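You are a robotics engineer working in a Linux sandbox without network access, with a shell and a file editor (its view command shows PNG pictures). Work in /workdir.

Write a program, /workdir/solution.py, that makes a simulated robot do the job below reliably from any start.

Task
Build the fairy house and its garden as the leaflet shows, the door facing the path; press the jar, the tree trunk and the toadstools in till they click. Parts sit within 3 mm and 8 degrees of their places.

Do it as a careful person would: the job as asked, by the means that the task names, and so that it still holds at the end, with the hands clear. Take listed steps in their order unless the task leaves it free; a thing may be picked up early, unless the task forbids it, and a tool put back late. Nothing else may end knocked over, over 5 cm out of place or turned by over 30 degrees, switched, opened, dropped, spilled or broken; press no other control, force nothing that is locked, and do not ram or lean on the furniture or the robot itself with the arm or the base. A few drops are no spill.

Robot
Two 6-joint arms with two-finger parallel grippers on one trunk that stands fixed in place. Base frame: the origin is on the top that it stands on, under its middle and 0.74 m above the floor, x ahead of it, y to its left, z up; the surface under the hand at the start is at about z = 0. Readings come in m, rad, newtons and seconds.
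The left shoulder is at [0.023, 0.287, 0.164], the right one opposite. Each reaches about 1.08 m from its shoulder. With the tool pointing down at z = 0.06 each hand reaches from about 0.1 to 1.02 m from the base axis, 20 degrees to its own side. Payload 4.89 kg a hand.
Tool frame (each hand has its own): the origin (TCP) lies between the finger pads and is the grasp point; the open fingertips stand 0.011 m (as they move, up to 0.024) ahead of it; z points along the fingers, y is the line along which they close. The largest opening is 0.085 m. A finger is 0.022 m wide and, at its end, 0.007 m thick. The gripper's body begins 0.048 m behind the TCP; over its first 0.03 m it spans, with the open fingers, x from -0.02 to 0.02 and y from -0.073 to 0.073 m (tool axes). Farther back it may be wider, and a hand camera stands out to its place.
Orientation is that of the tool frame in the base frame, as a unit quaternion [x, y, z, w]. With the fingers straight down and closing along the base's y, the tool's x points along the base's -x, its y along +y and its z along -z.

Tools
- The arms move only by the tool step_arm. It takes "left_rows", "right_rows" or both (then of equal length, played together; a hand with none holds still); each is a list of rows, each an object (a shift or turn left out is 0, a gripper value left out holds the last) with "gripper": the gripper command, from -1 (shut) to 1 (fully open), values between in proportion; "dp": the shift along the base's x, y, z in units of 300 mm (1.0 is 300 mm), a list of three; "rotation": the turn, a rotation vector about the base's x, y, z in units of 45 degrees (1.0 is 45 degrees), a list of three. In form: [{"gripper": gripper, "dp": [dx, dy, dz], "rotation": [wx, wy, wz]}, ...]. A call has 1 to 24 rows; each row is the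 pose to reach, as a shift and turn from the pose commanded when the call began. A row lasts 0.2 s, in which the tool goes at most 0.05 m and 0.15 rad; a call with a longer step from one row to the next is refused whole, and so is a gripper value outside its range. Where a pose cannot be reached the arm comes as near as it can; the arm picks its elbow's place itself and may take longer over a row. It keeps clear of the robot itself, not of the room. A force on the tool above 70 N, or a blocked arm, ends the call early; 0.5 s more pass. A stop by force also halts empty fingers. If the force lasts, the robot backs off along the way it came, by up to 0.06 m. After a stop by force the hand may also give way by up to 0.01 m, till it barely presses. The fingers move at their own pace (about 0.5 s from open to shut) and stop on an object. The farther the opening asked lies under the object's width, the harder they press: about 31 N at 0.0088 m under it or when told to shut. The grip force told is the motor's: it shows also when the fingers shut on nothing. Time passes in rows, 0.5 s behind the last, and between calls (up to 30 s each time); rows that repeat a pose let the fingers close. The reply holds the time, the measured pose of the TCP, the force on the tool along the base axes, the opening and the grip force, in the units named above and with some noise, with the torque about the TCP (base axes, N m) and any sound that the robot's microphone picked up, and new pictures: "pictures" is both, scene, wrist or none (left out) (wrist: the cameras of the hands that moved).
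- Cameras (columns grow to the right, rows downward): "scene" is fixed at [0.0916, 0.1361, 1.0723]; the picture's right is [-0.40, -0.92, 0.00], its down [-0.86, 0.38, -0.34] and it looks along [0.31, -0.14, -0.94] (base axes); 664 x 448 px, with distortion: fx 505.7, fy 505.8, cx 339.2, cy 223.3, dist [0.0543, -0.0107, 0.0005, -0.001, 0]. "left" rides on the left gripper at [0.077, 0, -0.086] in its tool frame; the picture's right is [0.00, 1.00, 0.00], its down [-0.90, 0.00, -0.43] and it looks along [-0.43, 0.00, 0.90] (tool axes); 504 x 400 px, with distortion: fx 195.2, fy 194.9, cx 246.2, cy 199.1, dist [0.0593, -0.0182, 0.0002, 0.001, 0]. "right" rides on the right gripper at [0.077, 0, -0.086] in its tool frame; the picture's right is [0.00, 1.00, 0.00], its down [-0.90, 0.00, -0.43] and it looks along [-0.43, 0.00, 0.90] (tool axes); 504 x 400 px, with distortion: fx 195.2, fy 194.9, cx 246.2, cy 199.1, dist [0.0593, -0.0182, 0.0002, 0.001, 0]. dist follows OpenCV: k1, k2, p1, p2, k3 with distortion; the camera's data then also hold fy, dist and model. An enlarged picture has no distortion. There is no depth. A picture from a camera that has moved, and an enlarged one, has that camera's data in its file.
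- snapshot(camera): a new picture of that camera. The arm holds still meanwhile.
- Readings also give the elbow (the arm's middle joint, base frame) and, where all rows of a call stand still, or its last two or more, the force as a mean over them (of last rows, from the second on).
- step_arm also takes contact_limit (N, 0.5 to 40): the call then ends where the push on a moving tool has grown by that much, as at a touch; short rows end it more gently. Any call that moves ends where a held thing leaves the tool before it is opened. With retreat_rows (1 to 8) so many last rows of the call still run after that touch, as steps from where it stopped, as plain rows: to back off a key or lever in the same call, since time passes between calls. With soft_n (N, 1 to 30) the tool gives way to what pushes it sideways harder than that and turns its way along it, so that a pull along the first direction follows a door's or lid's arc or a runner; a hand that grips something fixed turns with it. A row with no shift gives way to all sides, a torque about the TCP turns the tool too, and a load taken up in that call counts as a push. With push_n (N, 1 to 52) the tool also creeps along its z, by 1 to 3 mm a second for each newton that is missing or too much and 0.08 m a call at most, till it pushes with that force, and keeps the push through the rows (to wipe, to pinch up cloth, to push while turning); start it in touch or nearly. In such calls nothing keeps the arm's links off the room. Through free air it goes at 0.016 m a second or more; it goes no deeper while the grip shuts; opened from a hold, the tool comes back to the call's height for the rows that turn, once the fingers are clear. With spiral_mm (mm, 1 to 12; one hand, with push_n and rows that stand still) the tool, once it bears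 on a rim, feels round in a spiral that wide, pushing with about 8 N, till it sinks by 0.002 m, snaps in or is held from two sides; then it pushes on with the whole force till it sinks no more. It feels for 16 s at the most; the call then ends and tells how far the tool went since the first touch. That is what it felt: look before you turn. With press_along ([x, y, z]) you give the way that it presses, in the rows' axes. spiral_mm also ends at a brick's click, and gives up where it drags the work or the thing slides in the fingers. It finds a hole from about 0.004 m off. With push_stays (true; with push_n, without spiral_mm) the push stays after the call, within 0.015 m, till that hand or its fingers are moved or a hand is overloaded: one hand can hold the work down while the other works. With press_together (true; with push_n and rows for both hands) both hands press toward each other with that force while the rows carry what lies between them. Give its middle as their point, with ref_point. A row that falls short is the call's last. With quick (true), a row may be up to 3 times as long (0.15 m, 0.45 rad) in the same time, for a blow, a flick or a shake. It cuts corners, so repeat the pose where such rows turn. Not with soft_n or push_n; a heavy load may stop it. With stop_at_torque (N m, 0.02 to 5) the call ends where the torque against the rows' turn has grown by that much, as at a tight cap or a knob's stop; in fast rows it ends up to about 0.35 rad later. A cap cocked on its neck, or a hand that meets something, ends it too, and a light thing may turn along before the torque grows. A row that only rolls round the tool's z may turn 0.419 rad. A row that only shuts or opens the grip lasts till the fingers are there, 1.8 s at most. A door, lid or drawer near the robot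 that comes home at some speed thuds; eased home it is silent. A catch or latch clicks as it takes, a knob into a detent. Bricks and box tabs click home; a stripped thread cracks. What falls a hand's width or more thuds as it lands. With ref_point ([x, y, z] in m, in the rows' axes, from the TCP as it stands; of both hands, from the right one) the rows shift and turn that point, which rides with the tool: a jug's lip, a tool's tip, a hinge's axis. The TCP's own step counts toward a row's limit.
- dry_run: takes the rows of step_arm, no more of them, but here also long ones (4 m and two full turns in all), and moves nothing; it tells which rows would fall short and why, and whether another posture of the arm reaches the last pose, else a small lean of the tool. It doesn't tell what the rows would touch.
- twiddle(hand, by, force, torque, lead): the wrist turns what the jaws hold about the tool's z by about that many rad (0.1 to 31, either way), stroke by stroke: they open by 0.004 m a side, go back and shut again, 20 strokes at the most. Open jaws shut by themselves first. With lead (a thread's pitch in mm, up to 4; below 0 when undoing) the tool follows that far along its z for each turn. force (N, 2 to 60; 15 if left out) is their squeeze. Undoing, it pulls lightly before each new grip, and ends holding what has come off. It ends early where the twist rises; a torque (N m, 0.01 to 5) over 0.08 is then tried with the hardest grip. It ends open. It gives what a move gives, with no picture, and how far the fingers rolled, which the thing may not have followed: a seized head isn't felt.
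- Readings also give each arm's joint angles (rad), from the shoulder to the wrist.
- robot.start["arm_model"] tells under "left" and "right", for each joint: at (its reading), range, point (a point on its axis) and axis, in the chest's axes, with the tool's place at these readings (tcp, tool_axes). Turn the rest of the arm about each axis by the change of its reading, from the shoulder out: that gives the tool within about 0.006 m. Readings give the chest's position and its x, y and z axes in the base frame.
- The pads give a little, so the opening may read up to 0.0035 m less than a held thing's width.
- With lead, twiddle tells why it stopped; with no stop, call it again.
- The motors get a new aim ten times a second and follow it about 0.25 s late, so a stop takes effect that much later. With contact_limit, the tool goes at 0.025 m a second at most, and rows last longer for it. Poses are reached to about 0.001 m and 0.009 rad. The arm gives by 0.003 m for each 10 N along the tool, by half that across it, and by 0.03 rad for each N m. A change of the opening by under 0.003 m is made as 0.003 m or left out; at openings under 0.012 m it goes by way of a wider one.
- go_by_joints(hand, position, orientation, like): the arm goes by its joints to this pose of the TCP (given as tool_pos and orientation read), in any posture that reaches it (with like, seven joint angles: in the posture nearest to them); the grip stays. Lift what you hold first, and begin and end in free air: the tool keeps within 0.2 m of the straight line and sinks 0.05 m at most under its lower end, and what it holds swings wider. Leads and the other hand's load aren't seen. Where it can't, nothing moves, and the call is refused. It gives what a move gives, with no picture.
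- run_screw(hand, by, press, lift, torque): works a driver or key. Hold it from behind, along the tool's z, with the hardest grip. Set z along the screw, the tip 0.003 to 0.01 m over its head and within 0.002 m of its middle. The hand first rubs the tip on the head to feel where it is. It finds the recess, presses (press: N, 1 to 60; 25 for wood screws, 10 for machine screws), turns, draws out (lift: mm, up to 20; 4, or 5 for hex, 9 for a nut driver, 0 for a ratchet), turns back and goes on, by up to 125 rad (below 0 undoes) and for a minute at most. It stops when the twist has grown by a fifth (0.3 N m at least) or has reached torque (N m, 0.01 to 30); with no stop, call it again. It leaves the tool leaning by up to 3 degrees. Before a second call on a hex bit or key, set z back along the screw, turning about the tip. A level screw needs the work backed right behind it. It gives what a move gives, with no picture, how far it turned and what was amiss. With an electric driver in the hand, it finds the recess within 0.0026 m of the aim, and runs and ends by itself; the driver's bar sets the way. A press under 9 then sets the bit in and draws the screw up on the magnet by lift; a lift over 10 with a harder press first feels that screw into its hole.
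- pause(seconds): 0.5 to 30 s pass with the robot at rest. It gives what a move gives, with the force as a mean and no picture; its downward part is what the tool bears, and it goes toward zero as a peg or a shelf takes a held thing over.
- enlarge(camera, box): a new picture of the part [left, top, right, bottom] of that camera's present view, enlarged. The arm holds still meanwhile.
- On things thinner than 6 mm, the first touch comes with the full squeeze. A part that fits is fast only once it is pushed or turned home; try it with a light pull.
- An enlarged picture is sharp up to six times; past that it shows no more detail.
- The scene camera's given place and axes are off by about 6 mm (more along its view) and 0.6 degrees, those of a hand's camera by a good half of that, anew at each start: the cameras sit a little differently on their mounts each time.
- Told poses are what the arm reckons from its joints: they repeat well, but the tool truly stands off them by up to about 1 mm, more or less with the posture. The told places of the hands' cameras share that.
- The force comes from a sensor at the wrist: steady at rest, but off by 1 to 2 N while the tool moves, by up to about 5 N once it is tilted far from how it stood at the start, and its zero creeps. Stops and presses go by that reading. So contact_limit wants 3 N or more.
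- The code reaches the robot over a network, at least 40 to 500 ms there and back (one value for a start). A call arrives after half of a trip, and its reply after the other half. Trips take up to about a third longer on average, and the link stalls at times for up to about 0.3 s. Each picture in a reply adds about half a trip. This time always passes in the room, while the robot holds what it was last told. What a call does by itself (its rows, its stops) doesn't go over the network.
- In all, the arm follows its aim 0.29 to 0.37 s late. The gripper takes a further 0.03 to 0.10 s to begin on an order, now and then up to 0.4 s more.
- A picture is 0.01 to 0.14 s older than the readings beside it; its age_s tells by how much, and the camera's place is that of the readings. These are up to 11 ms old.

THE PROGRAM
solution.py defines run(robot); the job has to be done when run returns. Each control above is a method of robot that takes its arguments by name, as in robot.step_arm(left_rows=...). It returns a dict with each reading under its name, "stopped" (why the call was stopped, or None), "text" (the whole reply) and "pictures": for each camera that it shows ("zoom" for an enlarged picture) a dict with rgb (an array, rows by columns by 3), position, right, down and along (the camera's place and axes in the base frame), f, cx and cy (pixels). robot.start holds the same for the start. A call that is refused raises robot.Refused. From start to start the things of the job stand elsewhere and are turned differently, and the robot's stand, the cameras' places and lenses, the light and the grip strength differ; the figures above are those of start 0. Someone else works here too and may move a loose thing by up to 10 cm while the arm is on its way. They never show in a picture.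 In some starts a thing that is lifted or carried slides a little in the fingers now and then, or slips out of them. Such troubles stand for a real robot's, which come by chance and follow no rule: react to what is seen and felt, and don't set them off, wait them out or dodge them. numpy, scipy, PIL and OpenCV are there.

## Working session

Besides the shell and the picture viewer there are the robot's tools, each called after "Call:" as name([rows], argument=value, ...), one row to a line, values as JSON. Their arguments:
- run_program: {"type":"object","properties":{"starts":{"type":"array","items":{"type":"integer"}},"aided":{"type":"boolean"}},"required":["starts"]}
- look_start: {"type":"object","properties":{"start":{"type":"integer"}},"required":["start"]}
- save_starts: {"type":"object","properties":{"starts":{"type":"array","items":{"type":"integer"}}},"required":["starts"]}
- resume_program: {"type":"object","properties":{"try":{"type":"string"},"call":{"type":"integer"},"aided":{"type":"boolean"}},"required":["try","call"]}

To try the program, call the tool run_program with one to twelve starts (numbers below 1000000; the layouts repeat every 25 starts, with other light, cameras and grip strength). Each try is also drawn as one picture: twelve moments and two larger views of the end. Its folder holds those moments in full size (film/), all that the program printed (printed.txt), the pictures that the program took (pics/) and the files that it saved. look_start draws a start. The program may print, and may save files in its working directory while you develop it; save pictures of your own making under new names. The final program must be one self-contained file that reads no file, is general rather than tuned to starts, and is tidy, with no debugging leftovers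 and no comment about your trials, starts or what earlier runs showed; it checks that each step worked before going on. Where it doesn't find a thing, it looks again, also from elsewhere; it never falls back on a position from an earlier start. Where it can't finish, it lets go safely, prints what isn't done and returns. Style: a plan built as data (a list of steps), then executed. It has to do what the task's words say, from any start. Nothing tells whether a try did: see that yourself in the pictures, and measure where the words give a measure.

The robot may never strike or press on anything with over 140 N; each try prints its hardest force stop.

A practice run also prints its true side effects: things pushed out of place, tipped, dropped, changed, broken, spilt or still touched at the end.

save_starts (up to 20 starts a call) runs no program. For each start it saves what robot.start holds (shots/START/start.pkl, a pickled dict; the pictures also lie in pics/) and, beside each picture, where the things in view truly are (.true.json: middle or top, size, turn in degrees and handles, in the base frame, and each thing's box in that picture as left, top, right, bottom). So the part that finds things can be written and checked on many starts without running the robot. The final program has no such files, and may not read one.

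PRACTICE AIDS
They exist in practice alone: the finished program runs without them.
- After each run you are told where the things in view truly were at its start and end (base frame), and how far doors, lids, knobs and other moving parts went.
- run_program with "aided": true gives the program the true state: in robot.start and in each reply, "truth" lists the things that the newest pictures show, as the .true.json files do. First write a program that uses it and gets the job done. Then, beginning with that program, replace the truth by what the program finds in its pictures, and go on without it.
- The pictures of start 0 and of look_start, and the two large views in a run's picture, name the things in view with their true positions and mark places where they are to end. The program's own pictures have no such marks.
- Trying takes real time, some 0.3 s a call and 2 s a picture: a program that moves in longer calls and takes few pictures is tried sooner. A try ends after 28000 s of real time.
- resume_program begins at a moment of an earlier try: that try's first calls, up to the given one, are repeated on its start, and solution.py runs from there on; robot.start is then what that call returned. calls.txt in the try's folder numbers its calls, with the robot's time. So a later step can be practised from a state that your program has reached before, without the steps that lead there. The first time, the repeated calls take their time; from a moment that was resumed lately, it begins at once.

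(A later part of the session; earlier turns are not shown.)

```bash
cd /workdir; sleep 20; tail -n 5 /tmp/f0.txt; cat dev/rec.py | head -120
```

```text
== start 0 19
The fairy house and its garden are built.
132 pictures, t 708.1999999999996 cpu 147
calls 326


# ---- dev only: recording
import sys, pickle, time, traceback
REC=[]; PR=[]; XY=[]; STATE={'robot':None,'tag':'','truth':None,'b':None}
def log(*a):
    b=STATE['b']; print('%6.1f'%b.arms.reading['t'],*a,file=LOG,flush=True)
def V6(T): return np.r_[T[:3,3]*1000,np.degrees(cv2.Rodrigues(T[:3,:3])[0][:,0])].round(1).tolist()
def desc(th,pose=None):
    pose=th.pose if pose is None else pose
    if pose is None: return 'None'
    return '%s tilt %.0f dir %.0f yaw %.0f'%((moved(pose,th.middle)[0]*1000).round(1).tolist(),angle(pose[:3,2],UP),heading(pose[:3,2]),heading(pose[:3,0]))
KINDS={'garden slab':'slab','small electric candle':'candle','spotted roof':'roof','chimney pot':'pot','tree crown':'crown','little bird':'bird','picket fence':'fence','garden arch':'arch','cottage jar':'jar','tree trunk':'trunk','toadstool':'red toadstool'}
def truth_things(truth):
    out=[]
    for t in truth:
        if t['name'] in KINDS:
            th=Thing(KINDS[t['name']],KINDS[t['name']]); R=turn('z',float(t['yaw']))@turn('x',float(t['tilt'])); th.pose=shift(*t['centre'])@R@shift(*-th.middle); out.append(th)
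    return out
def vs_truth(th,pose=None):
    pose=th.pose if pose is None else pose
    if pose is None or not STATE['truth']: return ''
    c=moved(pose,th.middle)[0]; L=[t for t in STATE['truth'] if KINDS.get(t['name'],'').split()[-1:]==th.kind.split()[-1:]]
    if not L: return '| not in truth'
    t=min(L,key=lambda t:norm(c-t['centre'])); return '| err %s true tilt %s yaw %s'%(((c-t['centre'])*1000).round(1).tolist(),t['tilt'],t['yaw'])
class Spy:
    def __init__(s,r): s.r=r; s.start=r.start; s.Refused=r.Refused; s.n=0
    def enlarge(s,**k):
        s.n+=1; o=s.r.enlarge(**k); STATE['truth']=o.get('truth'); return o
    def step_arm(s,**k):
        if STATE['b'].arms.reading['t']>2300: raise TimeoutError
        s.n+=1; o=s.r.step_arm(**k); h='left' if 'left_rows' in k else 'right'
        extra=[l[:110] for l in o.get('text','').split('\n') if l.startswith(('heard','the ')) ]
        if STATE['tag'].startswith('press '): PR.append('%.1f/%s%s'%(o[h+'_tool_pos'][2]*1000,','.join('%.0f'%x for x in np.array(o[h+'_force'])-STATE['b'].arms.idle_force),' SNAP' if extra else '')); XY.append(o[h+'_tool_pos'][:2])
        if o['stopped'] or extra and not STATE['tag'].startswith('press ') or 'push_n' in k: print('%6.1f'%o['t'],'   #%d'%s.n,{a:b for a,b in k.items() if 'rows' not in a and a!='press_along'},np.round(np.array(o[h+'_tool_pos'])*1000,1).tolist(),o[h+'_force'],o[h+'_width'],(o['stopped'] or '').replace('the force on the tool changed by as much as was asked','touch')[7:100],extra,file=LOG,flush=True)
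        return o
def wrap(cls,name,before=None,after=None):
    f=getattr(cls,name)
    def g(self,*a,**k):
        old=STATE['tag']; STATE['tag']=name+' '+(a[0].name if a and hasattr(a[0],'name') else '') if name not in('shoot','lower','grip') else old
        if before: before(self,*a,**k)
        try: r=f(self,*a,**k)
        except Setback as e: log('  !',name,e); raise
        finally: STATE['tag']=old
        if after: after(self,r,*a,**k)
        return r
    setattr(cls,name,g)
def _shot(self,v,*a,**k):
    REC.append(dict(tag=STATE['tag'],hand=v.hand,png=cv2.imencode('.png',v.rgb)[1].tobytes(),f=v.focal,middle=v.middle,told=v.told,camera=v.camera,tool=v.tool,opening=v.opening,truth=STATE['truth'],t=self.arms.reading['t'],n=self.robot.n,things=[(t.name,t.kind,None if t.pose is None else t.pose.copy()) for t in self.room.things.values()]))
wrap(Eyes,'shoot',after=_shot)
LAST={}
_pin,_ref=pinpoint,refine
def pinpoint(*a,**k):
    m=_pin(*a,**k); LAST['score']=m.score
    if STATE['tag'].startswith(('search','find_support')): log('    hunch',a[0].kind,'%.2f'%m.score,desc(a[0],m.pose) if m.pose is not None else None)
    return m
def refine(*a,**k):
    f=_ref(*a,**k); LAST['support']=f.support; LAST['fit']=f; LAST['from']=a[1]; return f
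wrap(Finder,'examine',after=lambda s,r,th:log('examine',th.name,'pic',len(REC),'%.2f'%LAST['score'],desc(th),th.facing_known,vs_truth(th)))
wrap(Finder,'track',after=lambda s,r,th,*a:log('track',th.name,'pic',len(REC),'sup %.2f'%LAST['support'],'moved',((th.centre-moved(LAST['from'],th.middle)[0])*1000).round(1).tolist(),vs_truth(th)))
wrap(Finder,'in_hand',after=lambda s,r,th,h,g,ro:log('in_hand',th.name,'pic',len(REC),'sup %.2f'%LAST['support'],'foot moved',((s.arms.tool(h)@inv(r)-s.arms.tool(h)@inv(g))[:3,3]*1000).round(1).tolist(),'rot %.0f'%norm(V6(inv(r)@g)[3:]),'belief',vs_truth(th,s.arms.tool(h)@inv(g)).split('true')[0],'seen',vs_truth(th,s.arms.tool(h)@inv(r))))
wrap(Finder,'calibrate',after=lambda s,r,h:log('calibrate',h,len(r),'sup %.2f'%LAST['support'],V6(s.eyes.mounts[h]),desc(s.room.slab),vs_truth(s.room.slab)))
for _n in('search','find_support','find_slab','look_round','search_everywhere'): wrap(Finder,_n)
wrap(Finder,'check_slab',after=lambda s,r:log('check_slab','sup %.2f'%LAST['support'],desc(s.room.slab),vs_truth(s.room.slab)))
wrap(Finder,'map_the_table',after=lambda s,r:[log('mapped',t.name,desc(t)) for t in s.room.things.values()])
def _plan(name):
    return lambda s,th,m,*a:log(name,th.name,'#%d'%s.arms.robot.n,m.hand,'cost %.1f'%m.cost,'w %.0f'%(m.family.width*1000),'open %.0f/%.0f'%(m.pick_opening*1000,m.put_opening*1000),'lean %.0f/%.0f'%tuple(angle((p@m.grip)[:3,2],-UP) for p in(th.pose,m.end)),'to',desc(th,m.end),'SEAT' if a and a[0] else '')
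wrap(Hands,'transfer',before=_plan('PLAN')); wrap(Hands,'adjust',before=_plan('ADJUST'))
_rc=Builder.recover
def _recover(self,step):
    if sys.exc_info()[0] is not Setback: log(traceback.format_exc())
    _rc(self,step)
Builder.recover=_recover
wrap(Arms,'lower',after=lambda s,r,h,p:log('  lower short %.1f'%(r*1000)))
wrap(Hands,'pick_up',after=lambda s,r,th,m,**k:log('  holding %.1f %.0f N'%(s.arms.opening(m.hand)*1000,s.arms.reading[m.hand+'_gripper_force'])))
wrap(Arms,'press',before=lambda s,h,f,t:(PR.clear(),XY.clear(),XY.append(s.tool(h)[:2,3]),PR.append('%.1f'%(s.tool(h)[2,3]*1000))),after=lambda s,r,h,f,t:log('  press',f,'%.1f:'%(t*1000),' '.join(PR),'drift',((np.array(XY[-1])-XY[0])*1000).round(1).tolist()))
wrap(Hands,'shove',before=lambda s,th,h,a,b:log('SHOVE',th.name,h,V6(a),V6(b)[:3]))
wrap(Hands,'press_home',before=lambda s,th:log('PRESS',th.name))
wrap(Builder,'build',after=lambda s,r,st:log('BUILT',st.name,(s.misfit(st)[1]*1000).round(1).tolist(),'%.1f'%s.misfit(st)[2],'cpu %.0f'%time.process_time()))
wrap(Builder,'inspect',after=lambda s,r:log('inspect',[x.name for x in r]))
_init=Builder.__init__
def _i(self,robot): _init(self,robot); STATE['b']=self
Builder.__init__=_i
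_run=run
def run(robot):
    global LOG
    LOG=open('log.txt','w')
    try: _run(Spy(robot))
    except Exception: traceback.print_exc(); print(traceback.format_exc(),file=LOG)
    finally: LOG.close(); pickle.dump(dict(rec=REC,truth=robot.start.get('truth')),open('rec.pkl','wb')); print(len(REC),'pictures, t',STATE['b'].arms.reading['t'],'cpu %.0f'%time.process_time())
```

Call:
run_program(starts=[26,28,31,32,35,41,42,47,48,49,77,43], aided=true)

```text
start 26: the program ran to its end; ended at 1084 s after 644 calls; force stops 1, the hardest at 70 N; side effects: none; picture: runs/024_start26/film.png
truly, at the start (base frame, m): garden slab middle [0.297, 0.136, 0.016], turned -5.0 degrees; small electric candle middle [0.193, 0.345, 0.037], turned 86.0 degrees; spotted roof middle [0.338, 0.441, 0.043], turned 86.0 degrees; chimney pot middle [0.177, 0.401, 0.022], turned 86.0 degrees; tree crown middle [0.227, 0.461, 0.037], turned 86.0 degrees; little bird middle [0.254, 0.405, 0.024], turned -94.0 degrees; picket fence middle [0.175, -0.068, 0.029], turned -90.0 degrees; picket fence middle [0.175, -0.162, 0.029], turned -90.0 degrees; picket fence middle [0.23, -0.068, 0.029], turned -90.0 degrees; picket fence middle [0.23, -0.162, 0.029], turned -90.0 degrees; garden arch middle [0.35, -0.115, 0.042], turned -90.0 degrees; cottage jar middle [0.344, 0.348, 0.057], turned -59.0 degrees; tree trunk middle [0.282, 0.328, 0.043], turned 86.0 degrees; toadstool middle [0.459, -0.111, 0.01], turned 15.0 degrees; toadstool middle [0.29, -0.115, 0.028], turned 90.0 degrees; toadstool middle [0.267, -0.281, 0.01], turned -44.0 degrees
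truly, at the end (base frame, m): garden slab middle [0.297, 0.136, 0.016], turned -5.0 degrees; small electric candle middle [0.299, 0.166, 0.047], turned 70.0 degrees; spotted roof middle [0.299, 0.166, 0.117], turned 37.0 degrees; chimney pot middle [0.299, 0.166, 0.146], turned 143.0 degrees; tree crown middle [0.215, 0.198, 0.081], turned -27.0 degrees; little bird middle [0.216, 0.199, 0.106], turned -5.0 degrees; picket fence middle [0.363, 0.063, 0.033], turned 175.0 degrees; picket fence middle [0.22, 0.075, 0.033], turned -5.0 degrees; picket fence middle [0.402, 0.113, 0.033], turned -94.0 degrees; picket fence middle [0.189, 0.131, 0.033], turned 85.0 degrees; garden arch middle [0.291, 0.068, 0.046], turned -5.0 degrees; cottage jar middle [0.299, 0.166, 0.061], turned -4.0 degrees; tree trunk middle [0.216, 0.197, 0.047], turned 50.0 degrees; toadstool middle [0.379, 0.183, 0.032], turned -76.0 degrees; toadstool middle [0.353, 0.109, 0.032], turned 113.0 degrees; toadstool middle [0.237, 0.119, 0.032], turned -57.0 degrees
tree crown: the tree trunk is not where it was; trying again
tree crown: the tree trunk is not where it was; trying again
tree crown: the tree trunk is not where it was; trying again
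The fairy house and its garden are built.
172 pictures, t 1084.4 cpu 168

start 28: the program ran to its end; ended at 1210 s after 619 calls; force stops 0; side effects: none; picture: runs/024_start28/film.png
truly, at the start (base frame, m): garden slab middle [0.395, 0.1, 0.016], turned -90.0 degrees; small electric candle middle [0.333, 0.294, 0.037], turned -156.0 degrees; spotted roof middle [0.424, 0.42, 0.043], turned 93.0 degrees; chimney pot middle [0.271, 0.36, 0.022], turned 93.0 degrees; tree crown middle [0.312, 0.425, 0.037], turned 93.0 degrees; little bird middle [0.346, 0.374, 0.024], turned -87.0 degrees; picket fence middle [0.27, -0.118, 0.029], turned -93.0 degrees; picket fence middle [0.264, -0.212, 0.029], turned -93.0 degrees; picket fence middle [0.325, -0.122, 0.029], turned -93.0 degrees; picket fence middle [0.319, -0.215, 0.029], turned -93.0 degrees; garden arch middle [0.442, -0.175, 0.042], turned -93.0 degrees; cottage jar middle [0.517, 0.275, 0.028], turned -40.0 degrees; tree trunk middle [0.384, 0.301, 0.043], turned 93.0 degrees; toadstool middle [0.316, -0.054, 0.017], turned 136.0 degrees; toadstool middle [0.506, -0.128, 0.01], turned 33.0 degrees; toadstool middle [0.509, -0.212, 0.01], turned -83.0 degrees
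truly, at the end (base frame, m): garden slab middle [0.395, 0.1, 0.016], turned -90.0 degrees; small electric candle middle [0.426, 0.1, 0.047], turned 172.0 degrees; spotted roof middle [0.424, 0.101, 0.117], turned 43.0 degrees; chimney pot middle [0.424, 0.102, 0.146], turned 59.0 degrees; tree crown middle [0.45, 0.187, 0.081], turned 58.0 degrees; little bird middle [0.452, 0.187, 0.106], turned -90.0 degrees; picket fence middle [0.381, -0.007, 0.033], turned -180.0 degrees; picket fence middle [0.327, 0.028, 0.033], turned -90.0 degrees; picket fence middle [0.327, 0.172, 0.033], turned -89.0 degrees; picket fence middle [0.381, 0.207, 0.033], turned 0.0 degrees; garden arch middle [0.327, 0.1, 0.046], turned -90.0 degrees; cottage jar middle [0.424, 0.1, 0.061], turned -92.0 degrees; toadstool middle [0.373, 0.042, 0.032], turned 158.0 degrees; toadstool middle [0.448, 0.022, 0.032], turned 177.0 degrees; toadstool middle [0.373, 0.158, 0.032], turned 3.0 degrees; yellow t-shirt middle [0.583, 0.669, 0.032], its own corners (two of the hem, then the upper outer ends) [[0.504, 0.665, 0.001], [0.576, 0.673, 0.001], [0.632, 0.571, 0.001], [0.528, 0.746, 0.001]], the middle of its top edge [0.667, 0.646, 0.005], 21% lying open
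roof: stopped in row 4 (left hand): the held thing left the tool; the commanded pose is now the measured one; trying again
The fairy house and its garden are built.
152 pictures, t 1209.4 cpu 182

start 31: the program ran to its end; ended at 1297 s after 668 calls; force stops 0; side effects: none; picture: runs/024_start31/film.png
truly, at the start (base frame, m): garden slab middle [0.393, 0.175, 0.016], turned -91.0 degrees; small electric candle middle [0.322, 0.42, 0.037], turned 158.0 degrees; spotted roof middle [0.419, 0.476, 0.043], turned 90.0 degrees; chimney pot middle [0.262, 0.424, 0.022], turned 90.0 degrees; tree crown middle [0.307, 0.487, 0.037], turned 90.0 degrees; little bird middle [0.498, 0.448, 0.017], turned 25.0 degrees; picket fence middle [0.275, -0.068, 0.029], turned -90.0 degrees; picket fence middle [0.275, -0.162, 0.029], turned -90.0 degrees; picket fence middle [0.33, -0.068, 0.029], turned -90.0 degrees; picket fence middle [0.33, -0.162, 0.029], turned -90.0 degrees; garden arch middle [0.45, -0.115, 0.042], turned -90.0 degrees; cottage jar middle [0.452, 0.377, 0.047], turned 33.0 degrees; tree trunk middle [0.372, 0.359, 0.043], turned 90.0 degrees; toadstool middle [0.385, 0.029, 0.021], turned 90.0 degrees; toadstool middle [0.3, -0.251, 0.01], turned -147.0 degrees; toadstool middle [0.512, -0.109, 0.01], turned 45.0 degrees
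truly, at the end (base frame, m): garden slab middle [0.393, 0.175, 0.016], turned -91.0 degrees; small electric candle middle [0.423, 0.174, 0.047], turned 106.0 degrees; spotted roof middle [0.424, 0.175, 0.117], turned 47.0 degrees; chimney pot middle [0.424, 0.175, 0.146], turned 51.0 degrees; tree crown middle [0.45, 0.259, 0.081], turned 35.0 degrees; little bird middle [0.451, 0.259, 0.106], turned -92.0 degrees; picket fence middle [0.377, 0.068, 0.033], turned 178.0 degrees; picket fence middle [0.324, 0.104, 0.033], turned -91.0 degrees; picket fence middle [0.382, 0.282, 0.033], turned -1.0 degrees; picket fence middle [0.327, 0.248, 0.033], turned -91.0 degrees; garden arch middle [0.325, 0.177, 0.046], turned -91.0 degrees; cottage jar middle [0.423, 0.174, 0.061], turned -92.0 degrees; tree trunk middle [0.45, 0.259, 0.047], turned 72.0 degrees; toadstool middle [0.444, 0.095, 0.032], turned -1.0 degrees; toadstool middle [0.37, 0.117, 0.032], turned -108.0 degrees; toadstool middle [0.373, 0.233, 0.032], turned 179.0 degrees
jar: stopped in row 3 (left hand): the held thing left the tool; the commanded pose is now the measured one; trying again
The fairy house and its garden are built.
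171 pictures, t 1297.2 cpu 219

start 32: the program ran to its end; ended at 1181 s after 609 calls; force stops 0; side effects: none; picture: runs/024_start32/film.png
truly, at the start (base frame, m): garden slab middle [0.417, 0.137, 0.016], turned 95.0 degrees; small electric candle middle [0.25, 0.332, 0.037], turned -44.0 degrees; spotted roof middle [0.413, 0.445, 0.043], turned 92.0 degrees; chimney pot middle [0.33, 0.528, 0.015], turned -25.0 degrees; tree crown middle [0.301, 0.452, 0.037], turned 92.0 degrees; little bird middle [0.334, 0.4, 0.024], turned -88.0 degrees; picket fence middle [0.275, -0.068, 0.029], turned -90.0 degrees; picket fence middle [0.275, -0.162, 0.029], turned -90.0 degrees; picket fence middle [0.33, -0.068, 0.029], turned -90.0 degrees; picket fence middle [0.33, -0.162, 0.029], turned -90.0 degrees; garden arch middle [0.45, -0.115, 0.042], turned -90.0 degrees; cottage jar middle [0.446, 0.34, 0.047], turned 27.0 degrees; tree trunk middle [0.37, 0.326, 0.043], turned 92.0 degrees; toadstool middle [0.5, -0.178, 0.016], turned -12.0 degrees; toadstool middle [0.531, -0.087, 0.01], turned -77.0 degrees; toadstool middle [0.427, -0.267, 0.01], turned 31.0 degrees
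truly, at the end (base frame, m): garden slab middle [0.417, 0.137, 0.016], turned 95.0 degrees; small electric candle middle [0.387, 0.134, 0.047], turned -65.0 degrees; spotted roof middle [0.387, 0.135, 0.117], turned 50.0 degrees; chimney pot middle [0.386, 0.135, 0.146], turned -107.0 degrees; tree crown middle [0.372, 0.046, 0.081], turned 34.0 degrees; little bird middle [0.371, 0.046, 0.106], turned 96.0 degrees; picket fence middle [0.42, 0.245, 0.033], turned -175.0 degrees; picket fence middle [0.478, 0.215, 0.033], turned -85.0 degrees; picket fence middle [0.491, 0.072, 0.033], turned -84.0 degrees; picket fence middle [0.441, 0.032, 0.033], turned -175.0 degrees; garden arch middle [0.485, 0.143, 0.046], turned -85.0 degrees; cottage jar middle [0.387, 0.134, 0.061], turned 95.0 degrees; tree trunk middle [0.371, 0.046, 0.047], turned 43.0 degrees; toadstool middle [0.357, 0.209, 0.032], turned -148.0 degrees; toadstool middle [0.433, 0.196, 0.032], turned -62.0 degrees; toadstool middle [0.444, 0.081, 0.032], turned 98.0 degrees
The fairy house and its garden are built.
152 pictures, t 1181.0 cpu 203

start 35: the program ran to its end; ended at 1203 s after 686 calls; force stops 0; side effects: none; picture: runs/024_start35/film.png
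truly, at the start (base frame, m): garden slab middle [0.345, -0.05, 0.016], turned -90.0 degrees; small electric candle middle [0.21, 0.148, 0.037], turned 58.0 degrees; spotted roof middle [0.377, 0.262, 0.043], turned 90.0 degrees; chimney pot middle [0.285, 0.327, 0.015], turned 162.0 degrees; tree crown middle [0.265, 0.273, 0.037], turned 90.0 degrees; little bird middle [0.295, 0.103, 0.017], turned 113.0 degrees; picket fence middle [0.225, -0.268, 0.029], turned -90.0 degrees; picket fence middle [0.225, -0.362, 0.029], turned -90.0 degrees; picket fence middle [0.28, -0.268, 0.029], turned -90.0 degrees; picket fence middle [0.28, -0.362, 0.029], turned -90.0 degrees; garden arch middle [0.4, -0.315, 0.042], turned -90.0 degrees; cottage jar middle [0.402, 0.117, 0.047], turned -40.0 degrees; tree trunk middle [0.33, 0.145, 0.043], turned 90.0 degrees; toadstool middle [0.289, -0.435, 0.01], turned 35.0 degrees; toadstool middle [0.327, -0.199, 0.016], turned 85.0 degrees; toadstool middle [0.485, -0.372, 0.01], turned -27.0 degrees
truly, at the end (base frame, m): garden slab middle [0.345, -0.05, 0.016], turned -90.0 degrees; spotted roof middle [0.375, -0.049, 0.117], turned 60.0 degrees; chimney pot middle [0.375, -0.049, 0.146], turned 98.0 degrees; tree crown middle [0.399, 0.036, 0.081], turned 57.0 degrees; little bird middle [0.4, 0.037, 0.106], turned -89.0 degrees; picket fence middle [0.277, 0.022, 0.033], turned -90.0 degrees; picket fence middle [0.331, -0.157, 0.033], turned 180.0 degrees; picket fence middle [0.331, 0.057, 0.033], turned 0.0 degrees; picket fence middle [0.277, -0.122, 0.033], turned -91.0 degrees; garden arch middle [0.277, -0.05, 0.046], turned -90.0 degrees; cottage jar middle [0.375, -0.05, 0.061], turned -87.0 degrees;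 tree trunk middle [0.399, 0.036, 0.047], turned 77.0 degrees; toadstool middle [0.398, -0.128, 0.032], turned -34.0 degrees; toadstool middle [0.323, -0.108, 0.032], turned -171.0 degrees; toadstool middle [0.323, 0.008, 0.032], turned 78.0 degrees; yellow t-shirt middle [0.533, 0.52, 0.032], its own corners (two of the hem, then the upper outer ends) [[0.454, 0.515, 0.001], [0.526, 0.523, 0.001], [0.582, 0.421, 0.001], [0.478, 0.597, 0.001]], the middle of its top edge [0.617, 0.496, 0.005], 21% lying open
candle: the candle is not where it was; trying again
The fairy house and its garden are built.
177 pictures, t 1203.3 cpu 213

start 41: the program ran to its end; ended at 1360 s after 639 calls; force stops 0; side effects: none; picture: runs/024_start41/film.png
truly, at the start (base frame, m): garden slab middle [0.276, 0.004, 0.016], turned -92.0 degrees; small electric candle middle [0.185, 0.182, 0.037], turned 161.0 degrees; spotted roof middle [0.327, 0.312, 0.043], turned 90.0 degrees; chimney pot middle [0.318, 0.154, 0.015], turned -32.0 degrees; tree crown middle [0.215, 0.323, 0.037], turned 90.0 degrees; little bird middle [0.229, 0.374, 0.017], turned -156.0 degrees; picket fence middle [0.175, -0.218, 0.029], turned -90.0 degrees; picket fence middle [0.175, -0.312, 0.029], turned -90.0 degrees; picket fence middle [0.23, -0.218, 0.029], turned -90.0 degrees; picket fence middle [0.23, -0.312, 0.029], turned -90.0 degrees; garden arch middle [0.35, -0.265, 0.042], turned -90.0 degrees; cottage jar middle [0.429, 0.22, 0.029], turned -7.0 degrees; tree trunk middle [0.28, 0.195, 0.043], turned 90.0 degrees; toadstool middle [0.52, -0.313, 0.01], turned 40.0 degrees; toadstool middle [0.4, -0.256, 0.016], turned -5.0 degrees; toadstool middle [0.269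, -0.144, 0.01], turned 133.0 degrees
truly, at the end (base frame, m): garden slab middle [0.276, 0.004, 0.016], turned -93.0 degrees; small electric candle middle [0.306, 0.003, 0.047], turned 144.0 degrees; spotted roof middle [0.305, 0.003, 0.117], turned 41.0 degrees; chimney pot middle [0.305, 0.003, 0.146], turned -52.0 degrees; tree crown middle [0.333, 0.088, 0.081], turned 68.0 degrees; little bird middle [0.334, 0.088, 0.106], turned -96.0 degrees; picket fence middle [0.257, -0.102, 0.033], turned -3.0 degrees; picket fence middle [0.205, -0.065, 0.033], turned 87.0 degrees; picket fence middle [0.211, 0.079, 0.033], turned 88.0 degrees; picket fence middle [0.266, 0.112, 0.033], turned 177.0 degrees; garden arch middle [0.208, 0.007, 0.046], turned -93.0 degrees; cottage jar middle [0.306, 0.003, 0.061], turned -92.0 degrees; tree trunk middle [0.333, 0.088, 0.047], turned 72.0 degrees; toadstool middle [0.325, -0.076, 0.032], turned -169.0 degrees; toadstool middle [0.251, -0.053, 0.032], turned -29.0 degrees; toadstool middle [0.256, 0.063, 0.032], turned 146.0 degrees
The fairy house and its garden are built.
161 pictures, t 1359.7 cpu 188

start 42: the program ran to its end; ended at 985 s after 551 calls; force stops 0; side effects: none; picture: runs/024_start42/film.png
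truly, at the start (base frame, m): garden slab middle [0.363, 0.052, 0.016], turned -79.0 degrees; small electric candle middle [0.24, 0.255, 0.037], turned 90.0 degrees; spotted roof middle [0.377, 0.362, 0.043], turned 90.0 degrees; chimney pot middle [0.22, 0.31, 0.022], turned 90.0 degrees; tree crown middle [0.265, 0.373, 0.037], turned 90.0 degrees; little bird middle [0.296, 0.32, 0.024], turned -90.0 degrees; picket fence middle [0.22, -0.162, 0.029], turned -91.0 degrees; picket fence middle [0.218, -0.256, 0.029], turned -91.0 degrees; picket fence middle [0.275, -0.163, 0.029], turned -91.0 degrees; picket fence middle [0.273, -0.257, 0.029], turned -91.0 degrees; garden arch middle [0.394, -0.212, 0.042], turned -91.0 degrees; cottage jar middle [0.39, 0.27, 0.057], turned -55.0 degrees; tree trunk middle [0.33, 0.245, 0.043], turned 90.0 degrees; toadstool middle [0.315, -0.33, 0.01], turned 60.0 degrees; toadstool middle [0.334, -0.211, 0.028], turned 89.0 degrees; toadstool middle [0.429, -0.322, 0.01], turned -101.0 degrees
truly, at the end (base frame, m): garden slab middle [0.363, 0.052, 0.016], turned -79.0 degrees; spotted roof middle [0.392, 0.058, 0.117], turned 41.0 degrees; chimney pot middle [0.392, 0.058, 0.146], turned 59.0 degrees; tree crown middle [0.401, 0.146, 0.081], turned 52.0 degrees; little bird middle [0.402, 0.146, 0.106], turned -79.0 degrees; picket fence middle [0.369, -0.056, 0.033], turned -170.0 degrees; picket fence middle [0.309, -0.031, 0.033], turned -79.0 degrees; picket fence middle [0.282, 0.11, 0.033], turned -79.0 degrees; picket fence middle [0.329, 0.155, 0.033], turned 11.0 degrees; garden arch middle [0.296, 0.039, 0.046], turned -79.0 degrees; cottage jar middle [0.392, 0.057, 0.061], turned -79.0 degrees; tree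 trunk middle [0.4, 0.146, 0.047], turned 77.0 degrees; toadstool middle [0.429, -0.015, 0.032], turned -99.0 degrees; toadstool middle [0.352, -0.009, 0.032], turned 113.0 degrees; toadstool middle [0.33, 0.105, 0.032], turned -128.0 degrees; fairy house leaflet middle [0.607, 0.09, 0.133], turned -89.0 degrees
candle: the candle is not where it was; trying again
The fairy house and its garden are built.
146 pictures, t 984.2 cpu 168

start 47: the program ran to its end; ended at 1152 s after 633 calls; force stops 0; side effects: none; picture: runs/024_start47/film.png
truly, at the start (base frame, m): garden slab middle [0.446, 0.105, 0.016], turned -89.0 degrees; small electric candle middle [0.261, 0.308, 0.037], turned 163.0 degrees; spotted roof middle [0.386, 0.438, 0.043], turned 95.0 degrees; chimney pot middle [0.364, 0.256, 0.015], turned -145.0 degrees; tree crown middle [0.274, 0.439, 0.037], turned 95.0 degrees; little bird middle [0.31, 0.389, 0.024], turned -85.0 degrees; picket fence middle [0.275, -0.118, 0.029], turned -90.0 degrees; picket fence middle [0.275, -0.212, 0.029], turned -90.0 degrees; picket fence middle [0.33, -0.118, 0.029], turned -90.0 degrees; picket fence middle [0.33, -0.212, 0.029], turned -90.0 degrees; garden arch middle [0.45, -0.165, 0.042], turned -90.0 degrees; cottage jar middle [0.448, 0.332, 0.047], turned -119.0 degrees; tree trunk middle [0.35, 0.318, 0.043], turned 95.0 degrees; toadstool middle [0.299, -0.04, 0.01], turned -175.0 degrees; toadstool middle [0.272, -0.276, 0.01], turned -21.0 degrees; toadstool middle [0.39, -0.227, 0.028], turned 90.0 degrees
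truly, at the end (base frame, m): garden slab middle [0.446, 0.105, 0.016], turned -89.0 degrees; small electric candle middle [0.476, 0.106, 0.047], turned 120.0 degrees; spotted roof middle [0.476, 0.105, 0.117], turned 49.0 degrees; chimney pot middle [0.476, 0.105, 0.146], turned -162.0 degrees; tree crown middle [0.499, 0.192, 0.081], turned 50.0 degrees; little bird middle [0.5, 0.192, 0.106], turned -89.0 degrees; picket fence middle [0.434, -0.002, 0.033], turned -179.0 degrees; picket fence middle [0.38, 0.032, 0.033], turned -89.0 degrees; picket fence middle [0.377, 0.176, 0.033], turned -89.0 degrees; picket fence middle [0.431, 0.212, 0.033], turned 1.0 degrees; garden arch middle [0.378, 0.104, 0.046], turned -89.0 degrees; cottage jar middle [0.476, 0.106, 0.061], turned -88.0 degrees; tree trunk middle [0.499, 0.192, 0.047], turned 71.0 degrees; toadstool middle [0.425, 0.047, 0.032], turned -166.0 degrees; toadstool middle [0.501, 0.028, 0.032], turned -78.0 degrees; toadstool middle [0.423, 0.163, 0.032], turned 140.0 degrees
candle: the candle is not where it was; trying again
The fairy house and its garden are built.
166 pictures, t 1151.5 cpu 198

start 48: the program ran to its end; ended at 1011 s after 562 calls; force stops 0; side effects: none; picture: runs/024_start48/film.png
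truly, at the start (base frame, m): garden slab middle [0.396, 0.026, 0.016], turned 180.0 degrees; small electric candle middle [0.28, 0.211, 0.037], turned 142.0 degrees; spotted roof middle [0.425, 0.296, 0.043], turned 90.0 degrees; chimney pot middle [0.275, 0.379, 0.015], turned 76.0 degrees; tree crown middle [0.313, 0.306, 0.037], turned 90.0 degrees; little bird middle [0.344, 0.253, 0.024], turned -90.0 degrees; picket fence middle [0.284, -0.215, 0.029], turned -90.0 degrees; picket fence middle [0.284, -0.309, 0.029], turned -90.0 degrees; picket fence middle [0.339, -0.215, 0.029], turned -90.0 degrees; picket fence middle [0.339, -0.309, 0.029], turned -90.0 degrees; garden arch middle [0.459, -0.262, 0.042], turned -90.0 degrees; cottage jar middle [0.548, 0.208, 0.028], turned -5.0 degrees; tree trunk middle [0.378, 0.179, 0.043], turned 90.0 degrees; toadstool middle [0.399, -0.2, 0.028], turned 90.0 degrees; toadstool middle [0.514, -0.199, 0.015], turned -44.0 degrees; toadstool middle [0.399, -0.324, 0.028], turned 90.0 degrees
truly, at the end (base frame, m): garden slab middle [0.396, 0.026, 0.016], turned 180.0 degrees; spotted roof middle [0.396, -0.003, 0.117], turned 59.0 degrees; chimney pot middle [0.397, -0.003, 0.146], turned 28.0 degrees; tree crown middle [0.483, -0.028, 0.081], turned 58.0 degrees; little bird middle [0.483, -0.028, 0.106], turned 180.0 degrees; picket fence middle [0.324, 0.095, 0.033], turned 0.0 degrees; picket fence middle [0.289, 0.041, 0.033], turned -91.0 degrees; picket fence middle [0.469, 0.094, 0.033], turned 0.0 degrees; picket fence middle [0.503, 0.04, 0.033], turned -91.0 degrees; garden arch middle [0.396, 0.094, 0.046], turned -1.0 degrees; cottage jar middle [0.396, -0.004, 0.061], turned -177.0 degrees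; tree trunk middle [0.482, -0.028, 0.047], turned 79.0 degrees; toadstool middle [0.318, -0.026, 0.032], turned 114.0 degrees; toadstool middle [0.338, 0.049, 0.032], turned -120.0 degrees; toadstool middle [0.454, 0.048, 0.032], turned 137.0 degrees; yellow t-shirt middle [0.583, 0.57, 0.031], its own corners (two of the hem, then the upper outer ends) [[0.503, 0.565, 0.001], [0.576, 0.573, 0.001], [0.632, 0.471, 0.001], [0.528, 0.647, 0.001]], the middle of its top edge [0.667, 0.546, 0.005], 21% lying open
The fairy house and its garden are built.
143 pictures, t 1011.1 cpu 157

start 49: the program ran to its end; ended at 1191 s after 666 calls; force stops 0; side effects: none; picture: runs/024_start49/film.png
truly, at the start (base frame, m): garden slab middle [0.345, -0.05, 0.016], turned -90.0 degrees; small electric candle middle [0.251, 0.163, 0.037], turned 175.0 degrees; spotted roof middle [0.341, 0.286, 0.043], turned 94.0 degrees; chimney pot middle [0.436, 0.3, 0.015], turned -94.0 degrees; tree crown middle [0.229, 0.289, 0.037], turned 94.0 degrees; little bird middle [0.263, 0.239, 0.024], turned -86.0 degrees; picket fence middle [0.225, -0.268, 0.029], turned -90.0 degrees; picket fence middle [0.225, -0.362, 0.029], turned -90.0 degrees; picket fence middle [0.28, -0.268, 0.029], turned -90.0 degrees; picket fence middle [0.28, -0.362, 0.029], turned -90.0 degrees; garden arch middle [0.4, -0.315, 0.042], turned -90.0 degrees; cottage jar middle [0.385, 0.148, 0.047], turned 89.0 degrees; tree trunk middle [0.302, 0.166, 0.043], turned 94.0 degrees; toadstool middle [0.289, -0.196, 0.01], turned -13.0 degrees; toadstool middle [0.415, -0.192, 0.01], turned 60.0 degrees; toadstool middle [0.494, -0.337, 0.01], turned -133.0 degrees
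truly, at the end (base frame, m): garden slab middle [0.345, -0.05, 0.016], turned -90.0 degrees; spotted roof middle [0.374, -0.049, 0.117], turned 48.0 degrees; chimney pot middle [0.374, -0.049, 0.146], turned -141.0 degrees; tree crown middle [0.399, 0.036, 0.081], turned 78.0 degrees; little bird middle [0.4, 0.036, 0.106], turned -90.0 degrees; picket fence middle [0.277, 0.022, 0.033], turned -90.0 degrees; picket fence middle [0.331, -0.157, 0.033], turned -180.0 degrees; picket fence middle [0.331, 0.057, 0.033], turned 0.0 degrees; picket fence middle [0.277, -0.122, 0.033], turned -90.0 degrees; garden arch middle [0.277, -0.05, 0.046], turned -90.0 degrees; cottage jar middle [0.375, -0.05, 0.061], turned -89.0 degrees; tree trunk middle [0.399, 0.036, 0.047], turned 84.0 degrees; toadstool middle [0.323, -0.108, 0.032], turned -75.0 degrees; toadstool middle [0.398, -0.128, 0.032], turned -44.0 degrees; toadstool middle [0.323, 0.008, 0.032], turned -50.0 degrees; yellow t-shirt middle [0.533, 0.52, 0.032], its own corners (two of the hem, then the upper outer ends) [[0.454, 0.515, 0.001], [0.526, 0.523, 0.001], [0.582, 0.421, 0.001], [0.478, 0.597, 0.001]], the middle of its top edge [0.617, 0.496, 0.005], 21% lying open
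The fairy house and its garden are built.
169 pictures, t 1191.2 cpu 306

start 77: the program ran to its end; ended at 1216 s after 648 calls; force stops 0; side effects: none; picture: runs/024_start77/film.png
truly, at the start (base frame, m): garden slab middle [0.345, 0.0, 0.016], turned -90.0 degrees; small electric candle middle [0.266, 0.201, 0.037], turned 90.0 degrees; spotted roof middle [0.377, 0.312, 0.043], turned 90.0 degrees; chimney pot middle [0.22, 0.26, 0.022], turned 90.0 degrees; picket fence middle [0.225, -0.218, 0.029], turned -90.0 degrees; picket fence middle [0.225, -0.312, 0.029], turned -90.0 degrees; picket fence middle [0.28, -0.218, 0.029], turned -90.0 degrees; picket fence middle [0.28, -0.312, 0.029], turned -90.0 degrees; garden arch middle [0.4, -0.265, 0.042], turned -90.0 degrees; cottage jar middle [0.458, 0.117, 0.039], turned -76.0 degrees; tree trunk middle [0.33, 0.195, 0.043], turned 90.0 degrees; toadstool middle [0.34, -0.203, 0.028], turned 90.0 degrees; toadstool middle [0.4, -0.144, 0.01], turned 132.0 degrees; toadstool middle [0.323, -0.405, 0.01], turned -144.0 degrees; fairy house leaflet middle [0.602, 0.036, 0.133], turned -94.0 degrees; garden board middle [0.315, -0.265, 0.009], turned -90.0 degrees
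truly, at the end (base frame, m): garden slab middle [0.345, 0.0, 0.016], turned -90.0 degrees; spotted roof middle [0.375, 0.001, 0.117], turned 47.0 degrees; chimney pot middle [0.375, 0.001, 0.146], turned 76.0 degrees; tree crown middle [0.399, 0.087, 0.081], turned 61.0 degrees; little bird middle [0.4, 0.087, 0.106], turned -90.0 degrees; picket fence middle [0.331, -0.107, 0.033], turned 0.0 degrees; picket fence middle [0.277, -0.072, 0.033], turned -90.0 degrees; picket fence middle [0.277, 0.072, 0.033], turned -90.0 degrees; picket fence middle [0.331, 0.107, 0.033], turned 0.0 degrees; garden arch middle [0.277, 0.0, 0.046], turned -90.0 degrees; cottage jar middle [0.375, 0.0, 0.061], turned -95.0 degrees; tree trunk middle [0.399, 0.086, 0.047], turned 80.0 degrees; toadstool middle [0.323, -0.058, 0.032], turned 111.0 degrees; toadstool middle [0.398, -0.078, 0.032], turned -176.0 degrees; toadstool middle [0.323, 0.058, 0.032], turned -140.0 degrees; yellow t-shirt middle [0.533, 0.57, 0.032], its own corners (two of the hem, then the upper outer ends) [[0.454, 0.565, 0.001], [0.526, 0.573, 0.001], [0.582, 0.471, 0.001], [0.478, 0.647, 0.001]], the middle of its top edge [0.617, 0.546, 0.005], 21% lying open
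The fairy house and its garden are built.
164 pictures, t 1215.8 cpu 207

start 43: the program ran to its end; ended at 1348 s after 765 calls; force stops 0; side effects: none; picture: runs/024_start43/film.png
truly, at the start (base frame, m): garden slab middle [0.328, -0.046, 0.016], turned -89.0 degrees; small electric candle middle [0.237, 0.152, 0.037], turned 91.0 degrees; spotted roof middle [0.373, 0.261, 0.043], turned 91.0 degrees; chimney pot middle [0.227, 0.339, 0.008], turned 167.0 degrees; tree crown middle [0.261, 0.27, 0.037], turned 91.0 degrees; little bird middle [0.292, 0.218, 0.024], turned -89.0 degrees; picket fence middle [0.225, -0.268, 0.029], turned -90.0 degrees; picket fence middle [0.225, -0.362, 0.029], turned -90.0 degrees; picket fence middle [0.28, -0.268, 0.029], turned -90.0 degrees; picket fence middle [0.28, -0.362, 0.029], turned -90.0 degrees; garden arch middle [0.4, -0.315, 0.042], turned -90.0 degrees; cottage jar middle [0.421, 0.163, 0.047], turned 154.0 degrees; tree trunk middle [0.327, 0.143, 0.043], turned 91.0 degrees; toadstool middle [0.349, -0.201, 0.01], turned -138.0 degrees; toadstool middle [0.34, -0.315, 0.028], turned 90.0 degrees; toadstool middle [0.295, -0.425, 0.01], turned 149.0 degrees
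truly, at the end (base frame, m): garden slab middle [0.328, -0.046, 0.016], turned -89.0 degrees; small electric candle middle [0.358, -0.046, 0.047], turned 81.0 degrees; spotted roof middle [0.359, -0.045, 0.117], turned 50.0 degrees; chimney pot middle [0.359, -0.044, 0.146], turned 119.0 degrees; tree crown middle [0.382, 0.041, 0.081], turned 87.0 degrees; little bird middle [0.384, 0.041, 0.106], turned -86.0 degrees; picket fence middle [0.262, -0.12, 0.033], turned -89.0 degrees; picket fence middle [0.317, -0.153, 0.033], turned -179.0 degrees; picket fence middle [0.312, 0.061, 0.033], turned 1.0 degrees; picket fence middle [0.259, 0.025, 0.033], turned -89.0 degrees; garden arch middle [0.261, -0.048, 0.046], turned -89.0 degrees; cottage jar middle [0.358, -0.045, 0.061], turned -85.0 degrees; tree trunk middle [0.381, 0.041, 0.047], turned 81.0 degrees; toadstool middle [0.383, -0.123, 0.032], turned -131.0 degrees; toadstool middle [0.308, -0.104, 0.032], turned 125.0 degrees; toadstool middle [0.305, 0.012, 0.032], turned -160.0 degrees
yellow toadstool: the fingers closed to 17 mm on the yellow toadstool, which is not as planned; trying again
The fairy house and its garden are built.
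196 pictures, t 1348.4 cpu 231
```

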